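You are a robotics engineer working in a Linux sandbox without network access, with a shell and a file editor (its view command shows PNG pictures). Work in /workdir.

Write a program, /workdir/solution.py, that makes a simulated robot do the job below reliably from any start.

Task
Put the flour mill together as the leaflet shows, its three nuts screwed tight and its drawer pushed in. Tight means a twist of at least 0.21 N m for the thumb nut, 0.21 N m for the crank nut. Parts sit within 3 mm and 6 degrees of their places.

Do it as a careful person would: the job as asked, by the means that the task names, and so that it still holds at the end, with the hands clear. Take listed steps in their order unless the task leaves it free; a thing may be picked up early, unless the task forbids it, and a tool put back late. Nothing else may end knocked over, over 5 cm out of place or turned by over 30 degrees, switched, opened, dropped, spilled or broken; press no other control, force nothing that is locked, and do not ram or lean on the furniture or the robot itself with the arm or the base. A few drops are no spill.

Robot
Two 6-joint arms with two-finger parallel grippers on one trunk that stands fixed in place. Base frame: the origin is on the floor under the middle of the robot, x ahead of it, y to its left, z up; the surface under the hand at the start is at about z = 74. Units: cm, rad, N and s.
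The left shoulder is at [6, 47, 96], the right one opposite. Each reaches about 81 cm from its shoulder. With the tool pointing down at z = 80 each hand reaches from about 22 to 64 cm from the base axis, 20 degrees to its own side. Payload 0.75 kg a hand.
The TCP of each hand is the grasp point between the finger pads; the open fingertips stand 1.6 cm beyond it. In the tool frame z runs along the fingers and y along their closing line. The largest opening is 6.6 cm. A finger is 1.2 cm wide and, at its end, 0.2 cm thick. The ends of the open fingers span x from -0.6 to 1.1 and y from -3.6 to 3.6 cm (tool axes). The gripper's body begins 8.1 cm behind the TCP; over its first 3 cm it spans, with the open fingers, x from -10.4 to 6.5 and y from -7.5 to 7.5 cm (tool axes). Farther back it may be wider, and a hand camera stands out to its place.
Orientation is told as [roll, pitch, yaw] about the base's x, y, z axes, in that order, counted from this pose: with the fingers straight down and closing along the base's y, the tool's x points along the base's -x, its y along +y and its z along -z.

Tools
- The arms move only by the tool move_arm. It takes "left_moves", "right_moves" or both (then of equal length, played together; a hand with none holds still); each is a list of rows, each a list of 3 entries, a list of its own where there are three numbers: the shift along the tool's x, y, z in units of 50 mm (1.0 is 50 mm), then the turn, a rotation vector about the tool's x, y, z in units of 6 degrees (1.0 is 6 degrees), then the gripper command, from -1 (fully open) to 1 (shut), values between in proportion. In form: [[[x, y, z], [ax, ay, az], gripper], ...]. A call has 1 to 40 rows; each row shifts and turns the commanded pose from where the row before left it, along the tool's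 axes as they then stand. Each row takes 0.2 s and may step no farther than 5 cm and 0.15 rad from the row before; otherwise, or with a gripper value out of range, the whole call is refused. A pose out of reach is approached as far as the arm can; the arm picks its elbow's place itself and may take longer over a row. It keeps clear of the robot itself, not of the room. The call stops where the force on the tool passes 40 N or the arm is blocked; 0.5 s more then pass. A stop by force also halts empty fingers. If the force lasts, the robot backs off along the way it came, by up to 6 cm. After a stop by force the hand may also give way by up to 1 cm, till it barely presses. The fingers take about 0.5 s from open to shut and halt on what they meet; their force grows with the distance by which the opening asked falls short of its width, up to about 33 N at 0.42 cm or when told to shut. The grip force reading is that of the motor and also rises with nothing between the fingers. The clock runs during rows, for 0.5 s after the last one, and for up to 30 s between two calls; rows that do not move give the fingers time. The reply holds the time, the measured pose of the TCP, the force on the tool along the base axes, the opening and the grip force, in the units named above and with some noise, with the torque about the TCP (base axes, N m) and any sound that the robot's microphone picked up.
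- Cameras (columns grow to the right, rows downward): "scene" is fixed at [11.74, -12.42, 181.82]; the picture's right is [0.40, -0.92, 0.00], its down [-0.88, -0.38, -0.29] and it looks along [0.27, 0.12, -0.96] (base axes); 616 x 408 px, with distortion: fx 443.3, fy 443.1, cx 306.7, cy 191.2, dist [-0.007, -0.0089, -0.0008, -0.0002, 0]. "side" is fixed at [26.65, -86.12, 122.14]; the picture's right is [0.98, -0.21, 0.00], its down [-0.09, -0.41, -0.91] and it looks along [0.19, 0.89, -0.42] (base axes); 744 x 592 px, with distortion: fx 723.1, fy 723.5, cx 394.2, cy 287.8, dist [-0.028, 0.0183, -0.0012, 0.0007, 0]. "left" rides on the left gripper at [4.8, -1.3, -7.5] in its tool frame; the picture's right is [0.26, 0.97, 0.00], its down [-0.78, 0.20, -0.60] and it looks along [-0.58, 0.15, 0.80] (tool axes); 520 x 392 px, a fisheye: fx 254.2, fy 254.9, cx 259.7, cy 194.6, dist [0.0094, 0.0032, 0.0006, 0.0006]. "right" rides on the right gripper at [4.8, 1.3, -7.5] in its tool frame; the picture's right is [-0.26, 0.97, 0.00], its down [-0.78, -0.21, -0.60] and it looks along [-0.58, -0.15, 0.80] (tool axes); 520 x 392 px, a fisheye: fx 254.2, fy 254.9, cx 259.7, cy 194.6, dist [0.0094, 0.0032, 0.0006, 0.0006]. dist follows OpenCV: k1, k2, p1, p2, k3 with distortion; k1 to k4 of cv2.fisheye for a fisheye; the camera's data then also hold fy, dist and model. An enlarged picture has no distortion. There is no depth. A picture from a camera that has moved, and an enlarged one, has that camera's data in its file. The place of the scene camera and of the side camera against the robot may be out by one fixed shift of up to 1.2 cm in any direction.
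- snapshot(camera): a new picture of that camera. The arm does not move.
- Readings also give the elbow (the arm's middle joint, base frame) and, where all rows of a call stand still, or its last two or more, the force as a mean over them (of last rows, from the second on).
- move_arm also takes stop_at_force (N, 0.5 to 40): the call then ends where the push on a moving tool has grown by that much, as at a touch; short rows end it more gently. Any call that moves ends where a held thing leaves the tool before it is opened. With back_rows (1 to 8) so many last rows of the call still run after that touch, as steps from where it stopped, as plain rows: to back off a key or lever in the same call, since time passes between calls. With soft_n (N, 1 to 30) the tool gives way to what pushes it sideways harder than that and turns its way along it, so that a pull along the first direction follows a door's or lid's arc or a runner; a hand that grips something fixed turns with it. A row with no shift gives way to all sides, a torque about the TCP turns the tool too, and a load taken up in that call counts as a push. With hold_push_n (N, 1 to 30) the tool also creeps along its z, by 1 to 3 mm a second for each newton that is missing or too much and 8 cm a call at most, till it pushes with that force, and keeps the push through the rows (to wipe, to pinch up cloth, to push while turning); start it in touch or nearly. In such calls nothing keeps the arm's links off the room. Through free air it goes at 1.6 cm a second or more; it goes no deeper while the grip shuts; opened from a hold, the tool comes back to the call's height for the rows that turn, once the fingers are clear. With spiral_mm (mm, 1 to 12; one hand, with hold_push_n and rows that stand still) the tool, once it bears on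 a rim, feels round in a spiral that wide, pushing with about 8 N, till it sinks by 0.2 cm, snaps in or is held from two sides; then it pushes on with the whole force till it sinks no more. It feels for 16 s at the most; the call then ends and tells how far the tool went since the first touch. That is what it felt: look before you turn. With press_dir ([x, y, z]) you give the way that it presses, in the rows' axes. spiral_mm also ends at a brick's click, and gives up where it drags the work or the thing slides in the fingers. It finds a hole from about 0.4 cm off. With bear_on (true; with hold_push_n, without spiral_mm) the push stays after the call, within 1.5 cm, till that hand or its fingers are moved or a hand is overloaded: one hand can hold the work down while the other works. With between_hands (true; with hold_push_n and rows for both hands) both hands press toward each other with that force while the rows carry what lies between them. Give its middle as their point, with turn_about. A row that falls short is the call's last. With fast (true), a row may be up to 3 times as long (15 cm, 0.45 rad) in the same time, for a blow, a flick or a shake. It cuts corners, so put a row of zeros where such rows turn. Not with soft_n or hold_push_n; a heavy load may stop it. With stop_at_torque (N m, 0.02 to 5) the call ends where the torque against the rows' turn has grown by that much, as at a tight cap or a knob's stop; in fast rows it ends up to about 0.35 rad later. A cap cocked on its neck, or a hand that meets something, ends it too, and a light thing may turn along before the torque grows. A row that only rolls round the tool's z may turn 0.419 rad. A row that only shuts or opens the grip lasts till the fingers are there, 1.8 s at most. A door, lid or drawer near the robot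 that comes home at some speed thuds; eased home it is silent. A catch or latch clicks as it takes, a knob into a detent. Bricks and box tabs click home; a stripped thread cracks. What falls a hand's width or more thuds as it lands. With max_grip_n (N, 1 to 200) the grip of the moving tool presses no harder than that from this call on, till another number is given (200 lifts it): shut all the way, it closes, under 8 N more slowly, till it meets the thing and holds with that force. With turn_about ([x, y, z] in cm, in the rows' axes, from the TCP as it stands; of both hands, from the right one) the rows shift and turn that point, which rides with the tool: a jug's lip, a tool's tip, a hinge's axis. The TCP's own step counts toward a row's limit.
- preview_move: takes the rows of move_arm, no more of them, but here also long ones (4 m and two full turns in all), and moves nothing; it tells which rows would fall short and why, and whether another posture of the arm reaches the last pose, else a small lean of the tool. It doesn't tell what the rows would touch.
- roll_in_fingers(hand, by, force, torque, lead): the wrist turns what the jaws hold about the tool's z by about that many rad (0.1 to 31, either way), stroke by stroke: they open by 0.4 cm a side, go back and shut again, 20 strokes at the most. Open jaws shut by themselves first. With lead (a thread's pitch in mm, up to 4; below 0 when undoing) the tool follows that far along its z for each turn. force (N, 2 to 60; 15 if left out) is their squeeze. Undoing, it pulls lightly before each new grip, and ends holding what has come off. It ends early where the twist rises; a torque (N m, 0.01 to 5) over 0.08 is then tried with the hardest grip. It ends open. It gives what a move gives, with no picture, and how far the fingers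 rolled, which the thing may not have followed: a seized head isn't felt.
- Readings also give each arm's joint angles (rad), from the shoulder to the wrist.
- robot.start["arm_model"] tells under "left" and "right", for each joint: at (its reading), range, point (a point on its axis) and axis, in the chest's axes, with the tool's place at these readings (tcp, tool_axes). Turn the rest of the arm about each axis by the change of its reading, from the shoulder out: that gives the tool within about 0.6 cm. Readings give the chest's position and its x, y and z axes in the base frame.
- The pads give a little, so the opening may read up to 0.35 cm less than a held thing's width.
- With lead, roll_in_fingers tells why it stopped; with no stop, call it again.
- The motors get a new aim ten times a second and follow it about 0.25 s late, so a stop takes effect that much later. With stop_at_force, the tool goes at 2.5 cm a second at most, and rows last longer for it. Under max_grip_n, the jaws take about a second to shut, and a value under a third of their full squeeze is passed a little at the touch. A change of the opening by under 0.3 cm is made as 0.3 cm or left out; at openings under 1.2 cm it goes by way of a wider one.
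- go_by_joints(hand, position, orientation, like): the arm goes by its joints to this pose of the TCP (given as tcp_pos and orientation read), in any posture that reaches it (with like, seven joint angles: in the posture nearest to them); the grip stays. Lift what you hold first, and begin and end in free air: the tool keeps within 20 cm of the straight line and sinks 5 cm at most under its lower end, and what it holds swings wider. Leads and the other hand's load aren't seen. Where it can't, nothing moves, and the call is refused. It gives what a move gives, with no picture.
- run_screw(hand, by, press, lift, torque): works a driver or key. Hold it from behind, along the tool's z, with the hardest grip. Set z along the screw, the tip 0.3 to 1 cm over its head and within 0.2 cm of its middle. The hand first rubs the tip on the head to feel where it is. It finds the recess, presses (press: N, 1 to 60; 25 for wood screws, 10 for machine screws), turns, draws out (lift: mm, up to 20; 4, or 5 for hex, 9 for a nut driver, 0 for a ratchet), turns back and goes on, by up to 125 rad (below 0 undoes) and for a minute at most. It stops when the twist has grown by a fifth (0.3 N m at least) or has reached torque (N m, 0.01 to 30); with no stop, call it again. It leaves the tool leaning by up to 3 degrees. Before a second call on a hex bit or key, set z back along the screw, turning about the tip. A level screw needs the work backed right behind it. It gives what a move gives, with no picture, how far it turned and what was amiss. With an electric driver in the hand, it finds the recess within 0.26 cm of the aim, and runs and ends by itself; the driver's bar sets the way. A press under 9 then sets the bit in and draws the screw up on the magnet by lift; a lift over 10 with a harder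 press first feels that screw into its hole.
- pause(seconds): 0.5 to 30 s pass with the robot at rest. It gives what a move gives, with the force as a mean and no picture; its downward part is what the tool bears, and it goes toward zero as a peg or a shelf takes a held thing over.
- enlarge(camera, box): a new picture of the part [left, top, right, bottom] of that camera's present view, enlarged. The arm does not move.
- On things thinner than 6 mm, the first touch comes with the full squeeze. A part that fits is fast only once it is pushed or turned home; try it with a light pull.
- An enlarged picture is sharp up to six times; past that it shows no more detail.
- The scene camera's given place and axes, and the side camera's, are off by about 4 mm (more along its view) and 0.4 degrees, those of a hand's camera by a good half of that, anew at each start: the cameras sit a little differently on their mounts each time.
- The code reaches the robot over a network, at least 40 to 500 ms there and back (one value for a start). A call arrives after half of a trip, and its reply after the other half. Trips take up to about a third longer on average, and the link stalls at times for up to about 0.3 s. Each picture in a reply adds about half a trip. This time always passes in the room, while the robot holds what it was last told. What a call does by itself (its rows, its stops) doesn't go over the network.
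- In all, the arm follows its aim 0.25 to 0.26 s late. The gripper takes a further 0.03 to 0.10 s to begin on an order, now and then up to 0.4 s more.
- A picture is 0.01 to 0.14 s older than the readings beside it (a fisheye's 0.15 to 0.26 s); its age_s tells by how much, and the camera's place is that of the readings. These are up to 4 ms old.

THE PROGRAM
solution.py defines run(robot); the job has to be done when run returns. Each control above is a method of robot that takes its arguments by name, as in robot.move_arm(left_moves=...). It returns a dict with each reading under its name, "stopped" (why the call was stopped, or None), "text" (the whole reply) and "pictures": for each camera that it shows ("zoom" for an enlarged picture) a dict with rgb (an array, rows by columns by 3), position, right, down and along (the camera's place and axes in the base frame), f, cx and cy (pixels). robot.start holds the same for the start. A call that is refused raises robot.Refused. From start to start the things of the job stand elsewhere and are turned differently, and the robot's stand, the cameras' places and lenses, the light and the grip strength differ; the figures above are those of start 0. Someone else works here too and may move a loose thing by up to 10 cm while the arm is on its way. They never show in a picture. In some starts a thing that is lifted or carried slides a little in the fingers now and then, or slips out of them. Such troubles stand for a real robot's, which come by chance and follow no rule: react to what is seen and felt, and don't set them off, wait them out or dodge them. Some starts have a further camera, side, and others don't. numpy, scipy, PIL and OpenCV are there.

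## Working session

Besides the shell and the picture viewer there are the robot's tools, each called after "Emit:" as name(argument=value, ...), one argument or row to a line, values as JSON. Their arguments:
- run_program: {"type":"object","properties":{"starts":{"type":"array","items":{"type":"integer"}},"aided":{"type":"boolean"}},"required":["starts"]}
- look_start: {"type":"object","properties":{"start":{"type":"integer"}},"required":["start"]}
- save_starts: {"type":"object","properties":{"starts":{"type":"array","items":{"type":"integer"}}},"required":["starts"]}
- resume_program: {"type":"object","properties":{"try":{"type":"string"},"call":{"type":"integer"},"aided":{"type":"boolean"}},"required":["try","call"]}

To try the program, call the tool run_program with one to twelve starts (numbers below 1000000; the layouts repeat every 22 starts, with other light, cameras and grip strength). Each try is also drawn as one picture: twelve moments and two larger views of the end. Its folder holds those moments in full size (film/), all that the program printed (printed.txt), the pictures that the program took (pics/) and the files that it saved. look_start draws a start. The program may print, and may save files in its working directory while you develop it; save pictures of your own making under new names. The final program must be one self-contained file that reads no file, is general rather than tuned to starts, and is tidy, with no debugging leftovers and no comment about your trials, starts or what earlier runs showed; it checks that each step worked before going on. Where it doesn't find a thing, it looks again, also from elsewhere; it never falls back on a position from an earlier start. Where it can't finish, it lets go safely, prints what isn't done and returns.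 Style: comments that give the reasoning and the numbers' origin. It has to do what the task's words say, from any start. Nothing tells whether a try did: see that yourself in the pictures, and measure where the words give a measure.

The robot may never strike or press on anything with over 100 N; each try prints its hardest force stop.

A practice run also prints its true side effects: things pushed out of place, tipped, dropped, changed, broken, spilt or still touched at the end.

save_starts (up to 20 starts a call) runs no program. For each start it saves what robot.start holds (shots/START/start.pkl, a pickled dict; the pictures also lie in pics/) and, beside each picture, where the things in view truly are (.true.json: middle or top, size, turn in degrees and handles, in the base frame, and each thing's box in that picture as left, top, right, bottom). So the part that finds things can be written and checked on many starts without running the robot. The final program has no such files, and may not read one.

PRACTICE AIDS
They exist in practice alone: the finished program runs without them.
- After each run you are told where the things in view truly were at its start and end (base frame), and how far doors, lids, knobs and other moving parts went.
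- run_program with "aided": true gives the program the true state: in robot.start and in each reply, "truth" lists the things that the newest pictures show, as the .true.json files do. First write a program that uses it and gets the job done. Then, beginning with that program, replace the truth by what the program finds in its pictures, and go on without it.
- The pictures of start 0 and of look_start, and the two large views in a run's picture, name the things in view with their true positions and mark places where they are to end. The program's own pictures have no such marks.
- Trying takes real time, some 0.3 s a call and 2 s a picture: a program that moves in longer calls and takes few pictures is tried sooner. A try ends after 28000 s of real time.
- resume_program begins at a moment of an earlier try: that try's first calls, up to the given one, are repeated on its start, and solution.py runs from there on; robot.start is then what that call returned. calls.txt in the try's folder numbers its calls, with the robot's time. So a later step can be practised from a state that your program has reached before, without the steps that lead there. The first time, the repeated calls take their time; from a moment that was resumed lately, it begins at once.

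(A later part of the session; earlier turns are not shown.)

```bash
cd /workdir && ls && ls dev src && wc -l src/*.py && cat dev/lib.py && cat dev/dry.py && cat /tmp/t8.py && cat /tmp/t4.py
```

```text
data
dev
logs
pics
runs
shots
solution.py
src
src_b049
src_b050
src_b053
src_b056
src_old
start0
dev:
__pycache__
an1.py
an2.py
an3.py
an4.py
an5.py
an6.py
build.py
cad.json
cad.py
counter
dry.py
drysum.sh
drytop.py
ed.py
emu.py
finger.json
finger.py
fitcad.py
hid.py
hid2.py
kin0.py
layouts.py
lib.py
meas.py
mont.py
off.py
ov1.py
ovm.py
refit.py
rig.py
runsum.sh
showfit.py
sol_part.py
sol_whole.py
test_insert1.py
testfind.py
wm.py

src:
10_math.py
20_mesh.py
30_vision.py
40_shapes.py
45_belief.py
50_arm.py
60_world.py
70_paths.py
75_parts.py
80_hands.py
81_find.py
82_plan.py
85_nuts.py
87_crank.py
88_base.py
90_job.py
   138 src/10_math.py
   117 src/20_mesh.py
   193 src/30_vision.py
   160 src/40_shapes.py
    89 src/45_belief.py
   312 src/50_arm.py
   247 src/60_world.py
   142 src/70_paths.py
   184 src/75_parts.py
   248 src/80_hands.py
   396 src/81_find.py
   192 src/82_plan.py
   137 src/85_nuts.py
   149 src/87_crank.py
   179 src/88_base.py
   269 src/90_job.py
  3152 total
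"""Development: loads src/*.py into one namespace, with logging hooks."""
import glob, os, pickle, sys, time, json
for _f in sorted(glob.glob('/workdir/src/*.py')): exec(compile(open(_f).read(),_f,'exec'))
np.set_printoptions(precision=2,suppress=True,linewidth=200)
cv2.setNumThreads(1)
NAMES={'flour mill base':'base','bushing':'bushing','spindle':'spindle','cone burr':'burr','burr housing':'housing','hopper':'hopper','spacer':'spacer','bridge bar':'bridge','crank':'crank','thumb nut':'thumb nut','crank nut':'crank nut','flour drawer':'drawer','mill parts board':'board'}
def true_pose(t):
    T=flat(t['centre'][0],t['centre'][1],t['foot_top_z'][0],t['yaw']*DEG)
    if 'leaflet' in t['name'] and 'size' in t: T=T@pose((0,-1.4,0))
    return T@pose((-4.89,0,0)) if t['name']=='crank' else T
def draw(pic,items,gamma=0.6):
    im=np.uint8(255*(pic.rgb/255.)**gamma).copy()
    for px,col in items:
        for x,y in px: cv2.circle(im,(int(round(x*16)),int(round(y*16))),10,col,-1,cv2.LINE_AA,4)
    return im
class Counted:
    """Counts calls, keeps the newest truth."""
    def __init__(s,robot,n=0): s._r=robot; s.n=n; s.start=robot.start; s.Refused=robot.Refused; s.truth={}; s.clock=0
    def __getattr__(s,name):
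        if name.startswith('_') or name in('seen','last_truth'): raise AttributeError(name)
        f=getattr(s._r,name)
        def call(**kw):
            s.n+=1; r=f(**kw); s.clock=r.get('clock',s.clock)
            if 'truth' in r: s.last_truth=r['truth']
            return r
        return call
    def __getstate__(s): return dict(n=s.n,start=None,truth={},clock=s.clock,seen=s.__dict__.get('seen',[]))
LOG=dict(fits=[],pic=None,n=0,robot=None,items=[],text=[])
_fit=fit
def flush():
    if LOG['pic'] is not None and LOG['items']:
        os.makedirs('ov',exist_ok=True); im=draw(LOG['pic'],LOG['items'])
        for k,t in enumerate(LOG['text']): cv2.putText(im,t,(3,12+13*k),0,0.42,(255,0,255),1,cv2.LINE_AA)
        cv2.imwrite('ov/%04d.jpg'%LOG['n'],im[...,::-1])
    LOG['items']=[]; LOG['text']=[]
def prior_key(name): return LOG['n'],name
def fit(picture,mesh,T,prior,screens):
    t0=time.process_time(); m=_fit(picture,mesh,T,prior,screens)
    if LOG['robot'] is None: return m
    if picture is not LOG['pic']: flush(); LOG['pic']=picture; LOG['n']=LOG['robot'].n
    name=getattr(mesh,'name','fingers')
    if m is None: return m
    T1=T@twist(m.twist); p,d=outline(picture,mesh,T1,screens,5)
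    if LOG.get('last')==prior_key(name) and LOG['items'] and m.support<LOG['sup']+0.04 and norm(T[:3,3]-LOG['T'][:3,3])<0.01: return m
    LOG['T']=T
    LOG['items'].append((picture.project(apply(T1,p)),(0,255,0) if m.support>0.3 else (255,0,0)))
    LOG['text'].append('%d %s sup %.2f odd %.1f'%(LOG['n'],name,m.support,m.oddness))
    print('   fit %d %-9s %s f%4d sup %.2f odd %.1f n %4d d'%(LOG['n'],name,picture.camera.name[:2],picture.f,m.support,m.oddness,m.count),np.r_[m.twist[:3]*10,m.twist[3:]/DEG].round(1),'%.2fs'%(time.process_time()-t0))
    LOG['last']=prior_key(name); LOG['sup']=m.support
    if m.support>0.25 and LOG.get('keep'):
        os.makedirs('fits',exist_ok=True)
        if picture.camera.arm: pickle.dump(dict(name=name,T=T1,prior=prior,screens=None if screens is None else screens.astype(np.float32),pic={k:getattr(picture,k) for k in ('f','fy','centre','model','dist','told')},png=cv2.imencode('.jpg',picture.rgb,[1,97])[1]),open('fits/%04d_%s.pkl'%(LOG['n'],name.replace(' ','')),'wb'))
    return m
import atexit; atexit.register(flush)
def save(world,tag,**more):
    flush(); os.makedirs('state',exist_ok=True); n=world.robot.n
    pickle.dump((world,more),open('state/%04d_%s.pkl'%(n,tag),'wb')); print('== saved',n,tag,'clock',world.robot.clock)
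def load(path,robot):
    world,more=pickle.load(open(path,'rb')); r=world.robot; r._r=robot; r.start=robot.start; r.Refused=robot.Refused; LOG['robot']=r
    for a in world.arms: a.take(robot.start) if a.side+'_tcp_pos' in robot.start else None
    return world,more
def show_truth(world,*things):
    tr=world.robot.snapshot(camera='side' if 'side' in world.cameras else 'scene').get('truth',[])
    for th in things:
        c=apply(th.pose,th.mesh.middle); cand=[t for t in tr if NAMES.get(t['name'])==th.kind]
        if not cand: print('   truth: no',th.kind); continue
        t=min(cand,key=lambda t:norm(c-t['centre'])); print('   truth',th.kind,t['centre'],'yaw',t['yaw'],'tilt',t['tilt'],'| belief',c,'yaw %.1f tilt %.1f'%(yaw_of(th.pose)/DEG,lean_of(th.pose)/DEG))

def note(*args):
    if args and isinstance(args[-1],World):
        w=args[-1]; tell_truth(); print(*args[:-1],'clock',getattr(w.robot,'clock',0),'cpu %.0f'%time.process_time(),flush=True)
        if isinstance(w.robot,Counted): save(w,args[1].replace(' ','_'))
    else: print(*args,flush=True)
_add=World.add
def _named(self,kind,mesh):
    mesh.name=kind; return _add(self,kind,mesh)
World.add=_named
_joined=Mesh.joined
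def _j(self,other,T):
    m=_joined(self,other,T); m.name='mill'; return m
Mesh.joined=_j
NAMES['flour mill leaflet']='leaflet'
def truth_find(w,truth=None):
    """Stand-in for find_all."""
    if w.things and all(t.known for t in w.things): return
    if truth is None:
        park(w,*[a for a in w.arms if not a.held])
        truth=w.robot.snapshot(camera='scene')['truth']
    truth=[t for t in truth if t['name'] in NAMES]
    if not w.things:
        if isinstance(w.robot,Counted): truth+=[t for t in w.robot.start['truth'] if t['name'] in NAMES and t['name'] not in [u['name'] for u in truth]]
        for t in truth: w.add(NAMES[t['name']],KINDS[NAMES[t['name']]].mesh())
        w.base=w.all('base')[0]
        if not w.all('leaflet'):
            b=[t for t in truth if NAMES[t['name']]=='base'][0]; w.add('leaflet',leaflet_mesh())
            truth.append(dict(name='flour mill leaflet',centre=[b['centre'][0]+17,b['centre'][1]-19,0],foot_top_z=[74,0],yaw=-90,tilt=0))
    for th in w.things:
        if th.known: continue
        c=[t for t in truth if NAMES[t['name']]==th.kind and not any(o.known and norm(o.pose[:3,3]-true_pose(t)[:3,3])<1 for o in w.all(th.kind)) and t['foot_top_z'][0]<77]
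        if not c or c[0]['tilt']>10: raise Trouble('truth: %s is lost %s'%(th.kind,c))
        th.reset(None,true_pose(c[0]),sigmas((.3,.3,.01),(.05,.05,1.5))); th.known=True
    if w.table is None: w.table=ConvexHull(np.concatenate([apply(t.pose,t.cloud)[:,:2] for t in w.things if t.kind!='leaflet']+[[(w.base.pose[0,3]+dx,w.base.pose[1,3]-60) for dx in (-15,10)]]))
if 'find_all' not in globals(): find_all=truth_find
def tell_truth():
    r=LOG['robot']
    if r is None or not hasattr(r,'seen'): return
    for t in r.__dict__.get('last_truth',[]):
        if t['name'] in NAMES and not any(u['name']==t['name'] and norm(np.subtract(u['centre'],t['centre']))<0.3 and abs(u['tilt']-t['tilt'])<3 for u in r.seen):
            print('      truth:',t['name'],t['centre'],'yaw',t['yaw'],'tilt',t['tilt'])
    r.seen=[u for u in r.seen if u['name'] not in [t['name'] for t in r.__dict__.get('last_truth',[])]]+r.__dict__.get('last_truth',[])
def _trouble(s,*a):
    Exception.__init__(s,*a); r=LOG['robot']
    if r is not None and 'out of the' not in a[0]: print('!!',a[0],'call',r.n,'clock',r.clock,flush=True); tell_truth()
Trouble.__init__=_trouble
def whole(robot):
    r=Counted(robot); LOG['robot']=r; r.seen=list(robot.start.get('truth',[])); t0=time.process_time()
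    logged(r,lambda:lib_run(r))
def logged(r,f):
    import traceback
    out=sys.stdout; sys.stdout=open('log.txt','w',buffering=1); t0=time.process_time()
    try: f()
    except BaseException: traceback.print_exc(file=sys.stdout)
    flush(); print('calls',r.n,'clock',r.clock,'cpu %.0f'%(time.process_time()-t0)); sys.stdout.close(); sys.stdout=out
    print(*[l[:150] for l in open('log.txt').read().splitlines() if not l.startswith('   fit')][-2:],sep='\n')
lib_run=run
def _hold_repr(h):
    z=h.hand[:3,2]; tilt=math.acos(np.clip(-z[2],-1,1)); head=math.atan2(z[1],z[0]) if tilt>0.01 else 0
    return '(%d,%d%s toll %.1f)'%(round(head/DEG),round(tilt/DEG),'' if h.hand[2,0]<0.01 else ' up',h.toll)
Hold.__repr__=_hold_repr
Thing.fell=False; Thing.not_at=[]
"""The whole program without physics: the arms go where they are told.  dry.py SEED[:step] ...; env SHAKE=n moves things at random."""
import sys; sys.path.insert(0,'/workdir/dev')
import lib, layouts, traceback
from lib import *
class Fake:
    def __init__(s,start): s.start=start; s.clock=0
    def __getstate__(s): return dict(clock=s.clock)
W={}
def follow(s,path,free=True,push=None,point=None):
    s.q=np.array(path[-1]); s._pose=None; s.aim=s.q.copy(); s.robot.clock+=0.2*len(path)+0.8
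    nut=[t for t in W['w'].things if 'nut' in t.kind and t.parent is W['w'].base]
    s.reply=dict(s.reply); s.reply[s.side+'_moment']=[0,0,0.5*(s.opening==0 and any(t.local[2,3]<{'thumb nut':17.37,'crank nut':20.31}[t.kind] for t in nut))]
def inch(s,way,point,free=True,lax=None): follow(s,[s.need(shifted(s.pose,way))])
def grip(s,opening,**k): s.opening=min(opening,WIDEST); s.gap=s.opening; s.robot.clock+=1.5
Arm.follow,Arm.inch,Arm.grip=follow,inch,grip
Arm.rest=Arm.relax=Arm.settle=lambda s:None
World.shoot=lambda s,*a,**k:1
def see(s,p,t,moves=()): t.support=1; return True
World.see=see; World.set_camera=lambda s,a:None
def shut(arm,thing,width): arm.opening=0; arm.gap=width
lib.shut_on=shut; lib.has_width=lambda a,w:True; lib.PITCH=0.6
def find(w):
    W['w']=w; seed=W['seed']
    if not w.things:
        tr=list(layouts.truth_of(seed)); get=lambda n:[t for t in tr if t['name']==n]
        if not get('mill parts board'):
            br,sp=true_pose(get('bridge bar')[0]),true_pose(get('spindle')[0])
            B=min((spun(br,a)@pose((3,7.5,0)) for a in (0,math.pi)),key=lambda B:norm(apply(B,(7,7,0))[:2]-sp[:2,3]))
            tr.append(dict(name='mill parts board',centre=B[:3,3],foot_top_z=[74,76],yaw=yaw_of(B)/DEG,tilt=0))
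        if seed==10: tr.append(dict(name='flour mill leaflet',centre=[65.8,-25.8,0],foot_top_z=[74,0],yaw=-90,tilt=0))
        truth_find(w,tr)
        if os.environ.get('SHAKE'): shake(w,seed+1000*int(os.environ['SHAKE']))
        points=np.concatenate([apply(t.pose,t.cloud) for t in w.things if t.kind!='leaflet'])
        lib.fence_off(w,points[:,:2],w.base.pose[0,3]-(17 if seed==10 else 21),min(points[:,1].min()-1,[-59,-56,-65,-51,-51,-69,-65,-50,-54,-65,-71,-71,-56,-61,-62,-60,-70,-60,-56,-52,-59,-61][seed%22]))
    for t in w.things: t.known=True
def shake(w,seed):
    rng=np.random.default_rng(seed)
    for a in w.arms: a.hidden[:]=rng.normal(size=len(HIDDEN))*HIDDEN; a._pose=None
    for t in w.things:
        if t.kind in ('housing','hopper','crank','drawer','thumb nut'):
            for _ in range(50):
                T=shifted(t.pose@pose(t.mesh.middle*(1,1,0))@flat(0,0,0,rng.uniform(0,6.28))@pose(-t.mesh.middle*(1,1,0)),np.r_[rng.uniform(-7,7,2),0]); p=apply(T,t.cloud)[:,:2]
                o=cKDTree(np.concatenate([apply(u.pose,u.cloud)[:,:2] for u in w.things if u is not t]))
                if p[:,0].min()>25.5 and o.query(p)[0].min()>1.5: t.reset(None,T,PUSHED[0]); break
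lib.find_all=find; lib.TRIES=1; lib.get_bearings=lambda w:None
t0=[time.process_time()]
def note(*a):
    if a[0].strip().split()[0] in ('take','aside','base','swing','crank','#####'):
        if a[0]=='#####':
            os.makedirs('/tmp/dry',exist_ok=True)
            for arm in a[2].arms: arm.reply={k:v for k,v in arm.reply.items() if k!='pictures'}
            for c in a[2].cameras.values(): c.lens=None
            pickle.dump(a[2],open('/tmp/dry/%d_%s.pkl'%(W['seed'],a[1].replace(' ','_')),'wb')); a=(a[1],)
        print('  ',*[x.round(0) if isinstance(x,np.ndarray) else x for x in a],'(%.0fs)'%(time.process_time()-t0[0]),flush=True); t0[0]=time.process_time()
lib.note=note
_W=World.__init__; ALL=list(STEPS); _prepare=lib.prepare; _place=lib.place_base
def get(seed,step):
    w=W['w']=pickle.load(open('/tmp/dry/%d_%s.pkl'%(seed,step),'rb')); W['seed']=seed; return w
def dry(seed,step=None):
    W['seed']=seed; r=Fake(pickle.load(open(f'/workdir/shots/{seed}/start.pkl','rb')))
    def init(s,r): _W(s,r); W['w']=s
    World.__init__=init; lib.World=World; lib.STEPS=ALL; lib.prepare=_prepare; lib.place_base=_place
    if step:
        w=get(seed,step); r=w.robot; lib.World=lambda r:w; lib.prepare=lib.place_base=lambda w:None
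        lib.STEPS=ALL[[s.name.replace(' ','_') for s in ALL].index(step):]
    if os.environ.get('BASE'): lib.STEPS=[]; lib.turn_crank=lambda *a:None
    print('=== layout',seed)
    try: lib.run(r)
    except Exception: traceback.print_exc(file=sys.stdout)
    print('clock %.0f'%r.clock)
def why(arm,space,poses,gap):
    out=[]
    for T in poses:
        q=arm.angles_for(T)
        if q is None:
            q,b=unchain(shifted(T,-arm.shoulder)); return 'far%.1f'%b if b else 'j'+''.join(str(k) for k in np.flatnonzero((q<LEAST)|(q>MOST)))
    for k,T in enumerate(poses):
        q=arm.angles_for(T); r=space.hand_room(T,q,gap,most=2.0,low=1.0)
        if r<0.45:
            h=np.concatenate([apply(T,arm.palm_cloud),apply(T,finger_cloud(round(gap,1)))]); d,i=space.tree.query(h)
            if off_shelf(h)<=r+1e-6: return 'shelf'
            if off_shelf(link_spine(arm,q))-LINK_RADIUS<=r+1e-6: return 'shelfL'
            p=space.tree.data[i[d.argmin()]]; return 'room%d(%d,%d,%d)'%(k,*p)
    return '%.1f'%ease(space,poses,gap)
def explain(w,thing,T=None,clear=LIFT,fold=None,every=1):
    T=thing.pose if T is None else T
    for arm in w.arms:
        space=Space(w,arm,without=(thing,w.other(arm))); c=collections.Counter()
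        for hold,turn in itertools.product(holds_of(thing.kind),turns(fold or KINDS[thing.kind].fold)):
            hand=spun(T,turn)@hold.hand
            r=why(arm,space,[hand,backed(hand,HOVER/2),backed(hand,HOVER),shifted(hand,clear/2),shifted(hand,clear)],hold.opening)
            if not r.startswith('far') or float(r[3:])<2: c[hold,round(turn/DEG),r]+=1
        print(arm.side,thing.kind,T[:3,3],round(yaw_of(T)/DEG),*['%s/%d:%s'%(k[0],k[1],k[2]) for k in list(c)[::every]])
if __name__=='__main__':
    for s in sys.argv[1:]: dry(int(s.split(':')[0]),(s.split(':')+[None])[1])
import sys; sys.path.insert(0,'/tmp')
from t4 import *
import json,glob
w=real('runs/056_start124/state/0655_second_thumb_nut.pkl')
f=Fitting(w,STEPS[10]); f.thing=f.choose()
print('nut',f.thing.pose[:3,3],'base',w.base.pose[:3,3])
plan=fetch(w,f.thing,*f.course,f.fold); way=f.way_for(plan.arm,plan.there); arm=plan.arm
goal=way.hand_at(1.64+2.5); space=Space(w,arm); load=apply(arm.held.local,arm.held.cloud)
path=route(w,arm,goal)
prev=arm.q; rows=0
arm2=arm
for q in path:
    T=arm.pose_at(q); n=len(arm.rows_to(arm.aims_for([q]))); rows+=n
    print(rows,T[:3,3],'nut',apply(T,arm.held.local[:3,3]),'tilt %.0f'%(lean_of(T@arm.held.local)/DEG),'room %.1f'%space.hand_room(T,q,arm.gap,load),q)
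for p in sorted(glob.glob('runs/056_start124/pics/*zoom.json')):
    k=int(p.split('/')[-1].split('_')[0])
    if 780<k<830:
        j=json.load(open(p)); print(k,np.round(j['position'],1),round(j['f']))
import sys; sys.path.insert(0,'/workdir/dev')
from dry import *
import dry as D
def real(path):
    w,_=pickle.load(open(path,'rb')); r=Fake(None); w.robot=r
    for a in w.arms: a.robot=r
    D.W['w']=w; D.W['seed']=999; return w
if __name__=='__main__':
    w=real('runs/052_start88/state/0206_first_spacer.pkl')
    f=Fitting(w,STEPS[4]); f.thing=f.choose()
    arm,turn=fetch(w,f.thing,*f.course,f.fold); way=f.way_for(arm,turn)
    goal=way.hand_at(11.44+2.5); space=Space(w,arm); load=apply(arm.held.local,arm.held.cloud)
    print(arm.q, arm.need(goal), goal[:3,3], way.is_open(0,13.94))
    for T in (arm.pose,goal):
        print([(l,round(r,2)) for l,p,r in ways_out(arm,space,T,arm.gap,load)])
    try: route(w,arm,goal); print('ok')
    except Trouble as e: print(e)
```

```bash
cd /workdir && cat src/70_paths.py
```

```text
# ---------------------------------------------------------------------------
# Keeping clear
# ---------------------------------------------------------------------------

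def link_spine(arm, q):
    """Points along forearm and wrist; the links lie within LINK_RADIUS of them."""
    T, points, _ = chain(q)
    return arm.shoulder + np.concatenate([np.linspace(points[2], points[3], 9), [apply(T, (0, 0, -17))]])


LINK_RADIUS = 4.2
BALL = unit([v for v in itertools.product((-1, 0, 1), repeat=3) if any(v)])


def off_shelf(points):
    """Half a centimetre is allowed for the error of its measures."""
    return float(np.hypot(np.maximum(points[:, 0] - SHELF_X, 0), np.maximum(points[:, 2] - SHELF_Z, 0)).min()) - 0.5


def body_cloud(arm, q, gap):
    T = arm.pose_at(q)
    return np.concatenate([apply(T, arm.palm_cloud), apply(T, finger_cloud(round(gap, 1))),
                           (link_spine(arm, q)[:, None] + LINK_RADIUS * BALL).reshape(-1, 3)])


class Space:
    """What one arm must keep clear of, as things stand now."""

    def __init__(self, world, arm, without=(), also=()):
        self.arm = arm
        clouds = [apply(t.pose, t.cloud) for t in world.things if t.known and t.parent is not arm and t not in without]
        other = world.other(arm)
        if other not in without:
            clouds.append(body_cloud(other, other.q, other.gap))
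        self.tree = cKDTree(np.concatenate([*clouds, *also, world.fence, [(0, 0, 0)]]))

    def room(self, points, most=4.0):
        return min(most, float(self.tree.query(points, distance_upper_bound=most)[0].min()))

    def hand_room(self, T, q, gap, load=None, most=4.0, low=0.0):
        """The least distance from the arm, and from its load (points in the tool's axes), to anything.

        Fingertips that are meant to go near what a part stands on are counted as `low` higher.
        """
        body = apply(T, self.arm.palm_cloud)
        fingers = finger_cloud(round(gap, 1))
        rest = apply(T, fingers) + np.outer(np.clip(1 + fingers[:, 2] / 1.5, 0, 1), low * UP)
        if load is not None:
            rest = np.concatenate([rest, apply(T, load)])
        hand, spine = np.concatenate([body, rest]), link_spine(self.arm, q)
        return min(self.room(hand, most), body[:, 2].min() - TABLE, 2 * (rest[:, 2].min() - TABLE) + 0.5, off_shelf(hand),
                   min(self.room(spine, most + LINK_RADIUS), off_shelf(spine)) - LINK_RADIUS)


def joint_line(a, b, pace=1.0):
    """Angles from a to b, in rows that at full pace move the tool by 3 cm and 0.13 rad at most."""
    J = joint_slopes((a + b) / 2) @ (b - a)
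    n = int(max(norm(J[:3]) / 3.0, norm(J[3:]) / 0.13, np.abs(b - a).max() / 0.13) / pace) + 1
    return list(np.linspace(a, b, n + 1)[1:])


def ways_out(arm, space, first, load):
    """Straight ways up, or back along the fingers and up, that lose no room: (length, list of angles, room)."""
    T, gap = arm.pose_at(first), arm.gap
    least = space.hand_room(T, first, gap, load)
    ways = [(0.0, [first], least)]
    inward = unit((arm.shoulder - T[:3, 3]) * (1, 1, 0))
    for direction, after in ((UP, UP), (UP, unit(UP + inward)), (-T[:3, 2], UP), (-T[:3, 2], unit(UP + inward))):
        path, here = [first], T
        for k in range(1, 15):
            here = shifted(here, 2.0 * (direction if k <= 3 else after))
            q = arm.angles_for(here, 0.05)
            room = space.hand_room(here, q, gap, load) if q is not None else -1
            if room < min(least - 0.25, 1.5) or room < 0.15:
                break
            path = path + [q]
            if k % 2 == 0 or k == 1:
                ways.append((2.0 * k, path, room))
    return ways


def levelled(arm, first, path):
    """The same way without tipping the load, which then hangs as it was gripped; None if the arm cannot do that."""
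    ups = [(arm.pose_at(q) @ arm.held.local)[2, :3] for q in (first, path[-1])]     # in the load's axes
    level = [first]
    for q, up in zip(path, np.linspace(*ups, len(path) + 1)[1:]):
        part = arm.pose_at(q) @ arm.held.local
        tipped = part[:3, :3] @ unit(up)
        righting = rot(unit(np.cross(tipped, UP)) * math.acos(min(1.0, tipped[2])))
        level.append(arm.angles_for(pose(part[:3, 3], righting @ part[:3, :3]) @ inverse(arm.held.local), 0.05))
        if level[-1] is None or np.abs(level[-1] - level[-2]).max() > 0.22:
            return None
    return level[1:-1] + path[-1:]


def route(world, arm, goal):
    """Angles that lead the arm and its load to the goal with room to spare."""
    space = Space(world, arm)
    load = apply(arm.held.local, arm.held.cloud) if arm.held else None
    outs, ins = (ways_out(arm, space, q, load) for q in (arm.q, arm.need(goal)))
    pairs = sorted(itertools.product(outs, ins), key=lambda pair: pair[0][0] + pair[1][0])

    def clear(path, least):
        order = sorted(range(len(path)), key=lambda k: abs(k - len(path) / 2) % 4)
        return all(space.hand_room(arm.pose_at(path[k]), path[k], arm.gap, load, least + 0.1) >= least for k in order)

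    def strains(path):
        return any(b[1] < a[1] and overload(b, arm.held) > overload(arm.q, arm.held) for a, b in zip(path, path[1:]))

    for (least, wary), over in itertools.product(((2.0, True), (2.0, False), (1.0, False), (0.4, False)), (False, True)):
        for (_, out, room_a), (_, into, room_b) in pairs:
            if min(room_a, room_b) < least:
                continue
            stops = [out[-1], into[-1]]
            if over:  # by way of a posture that is drawn in and up
                stops.insert(1, np.mean(stops, 0) + (0, -0.5, 0.15, 0, 0, 0))
            middle = [q for a, b in zip(stops, stops[1:]) for q in joint_line(a, b, least / 2)]     # slowly where it is narrow
            if not (wary and strains(middle)) and clear(middle, least):
                level = arm.held and levelled(arm, stops[0], middle)
                if level and not strains(level) and clear(level, least):
                    middle = level
                note('      route', least, wary, over, len(middle), 'level' if middle is level else 'tipped' if arm.held else '')
                return out[1:] + middle + into[-2::-1]
    raise NoWay(f"no clear way for the {arm.side} arm")


def travel(world, arm, goal):
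    """Go to a pose in free air; the last stretch is slowed, so that the arm ends as in a short move."""
    path = route(world, arm, goal)
    before = path[-2] if len(path) > 1 else arm.q
    arm.follow(path[:-1] + [before + share * (path[-1] - before) for share in (0.55, 0.85, 1)])


def rest_pose(arm):
    """Drawn in at the arm's own side: clear of the other arm, and of the scene camera's view of the table."""
    return pose((23, 50 * arm.sign, 108), tool_axes(0.2 * arm.sign, 0))


def park(world, *arms):
    for arm in sorted(arms, key=lambda arm: -arm.pose[2, 3]):
        if norm(arm.pose[:3, 3] - rest_pose(arm)[:3, 3]) > 4:
            travel(world, arm, rest_pose(arm))
```

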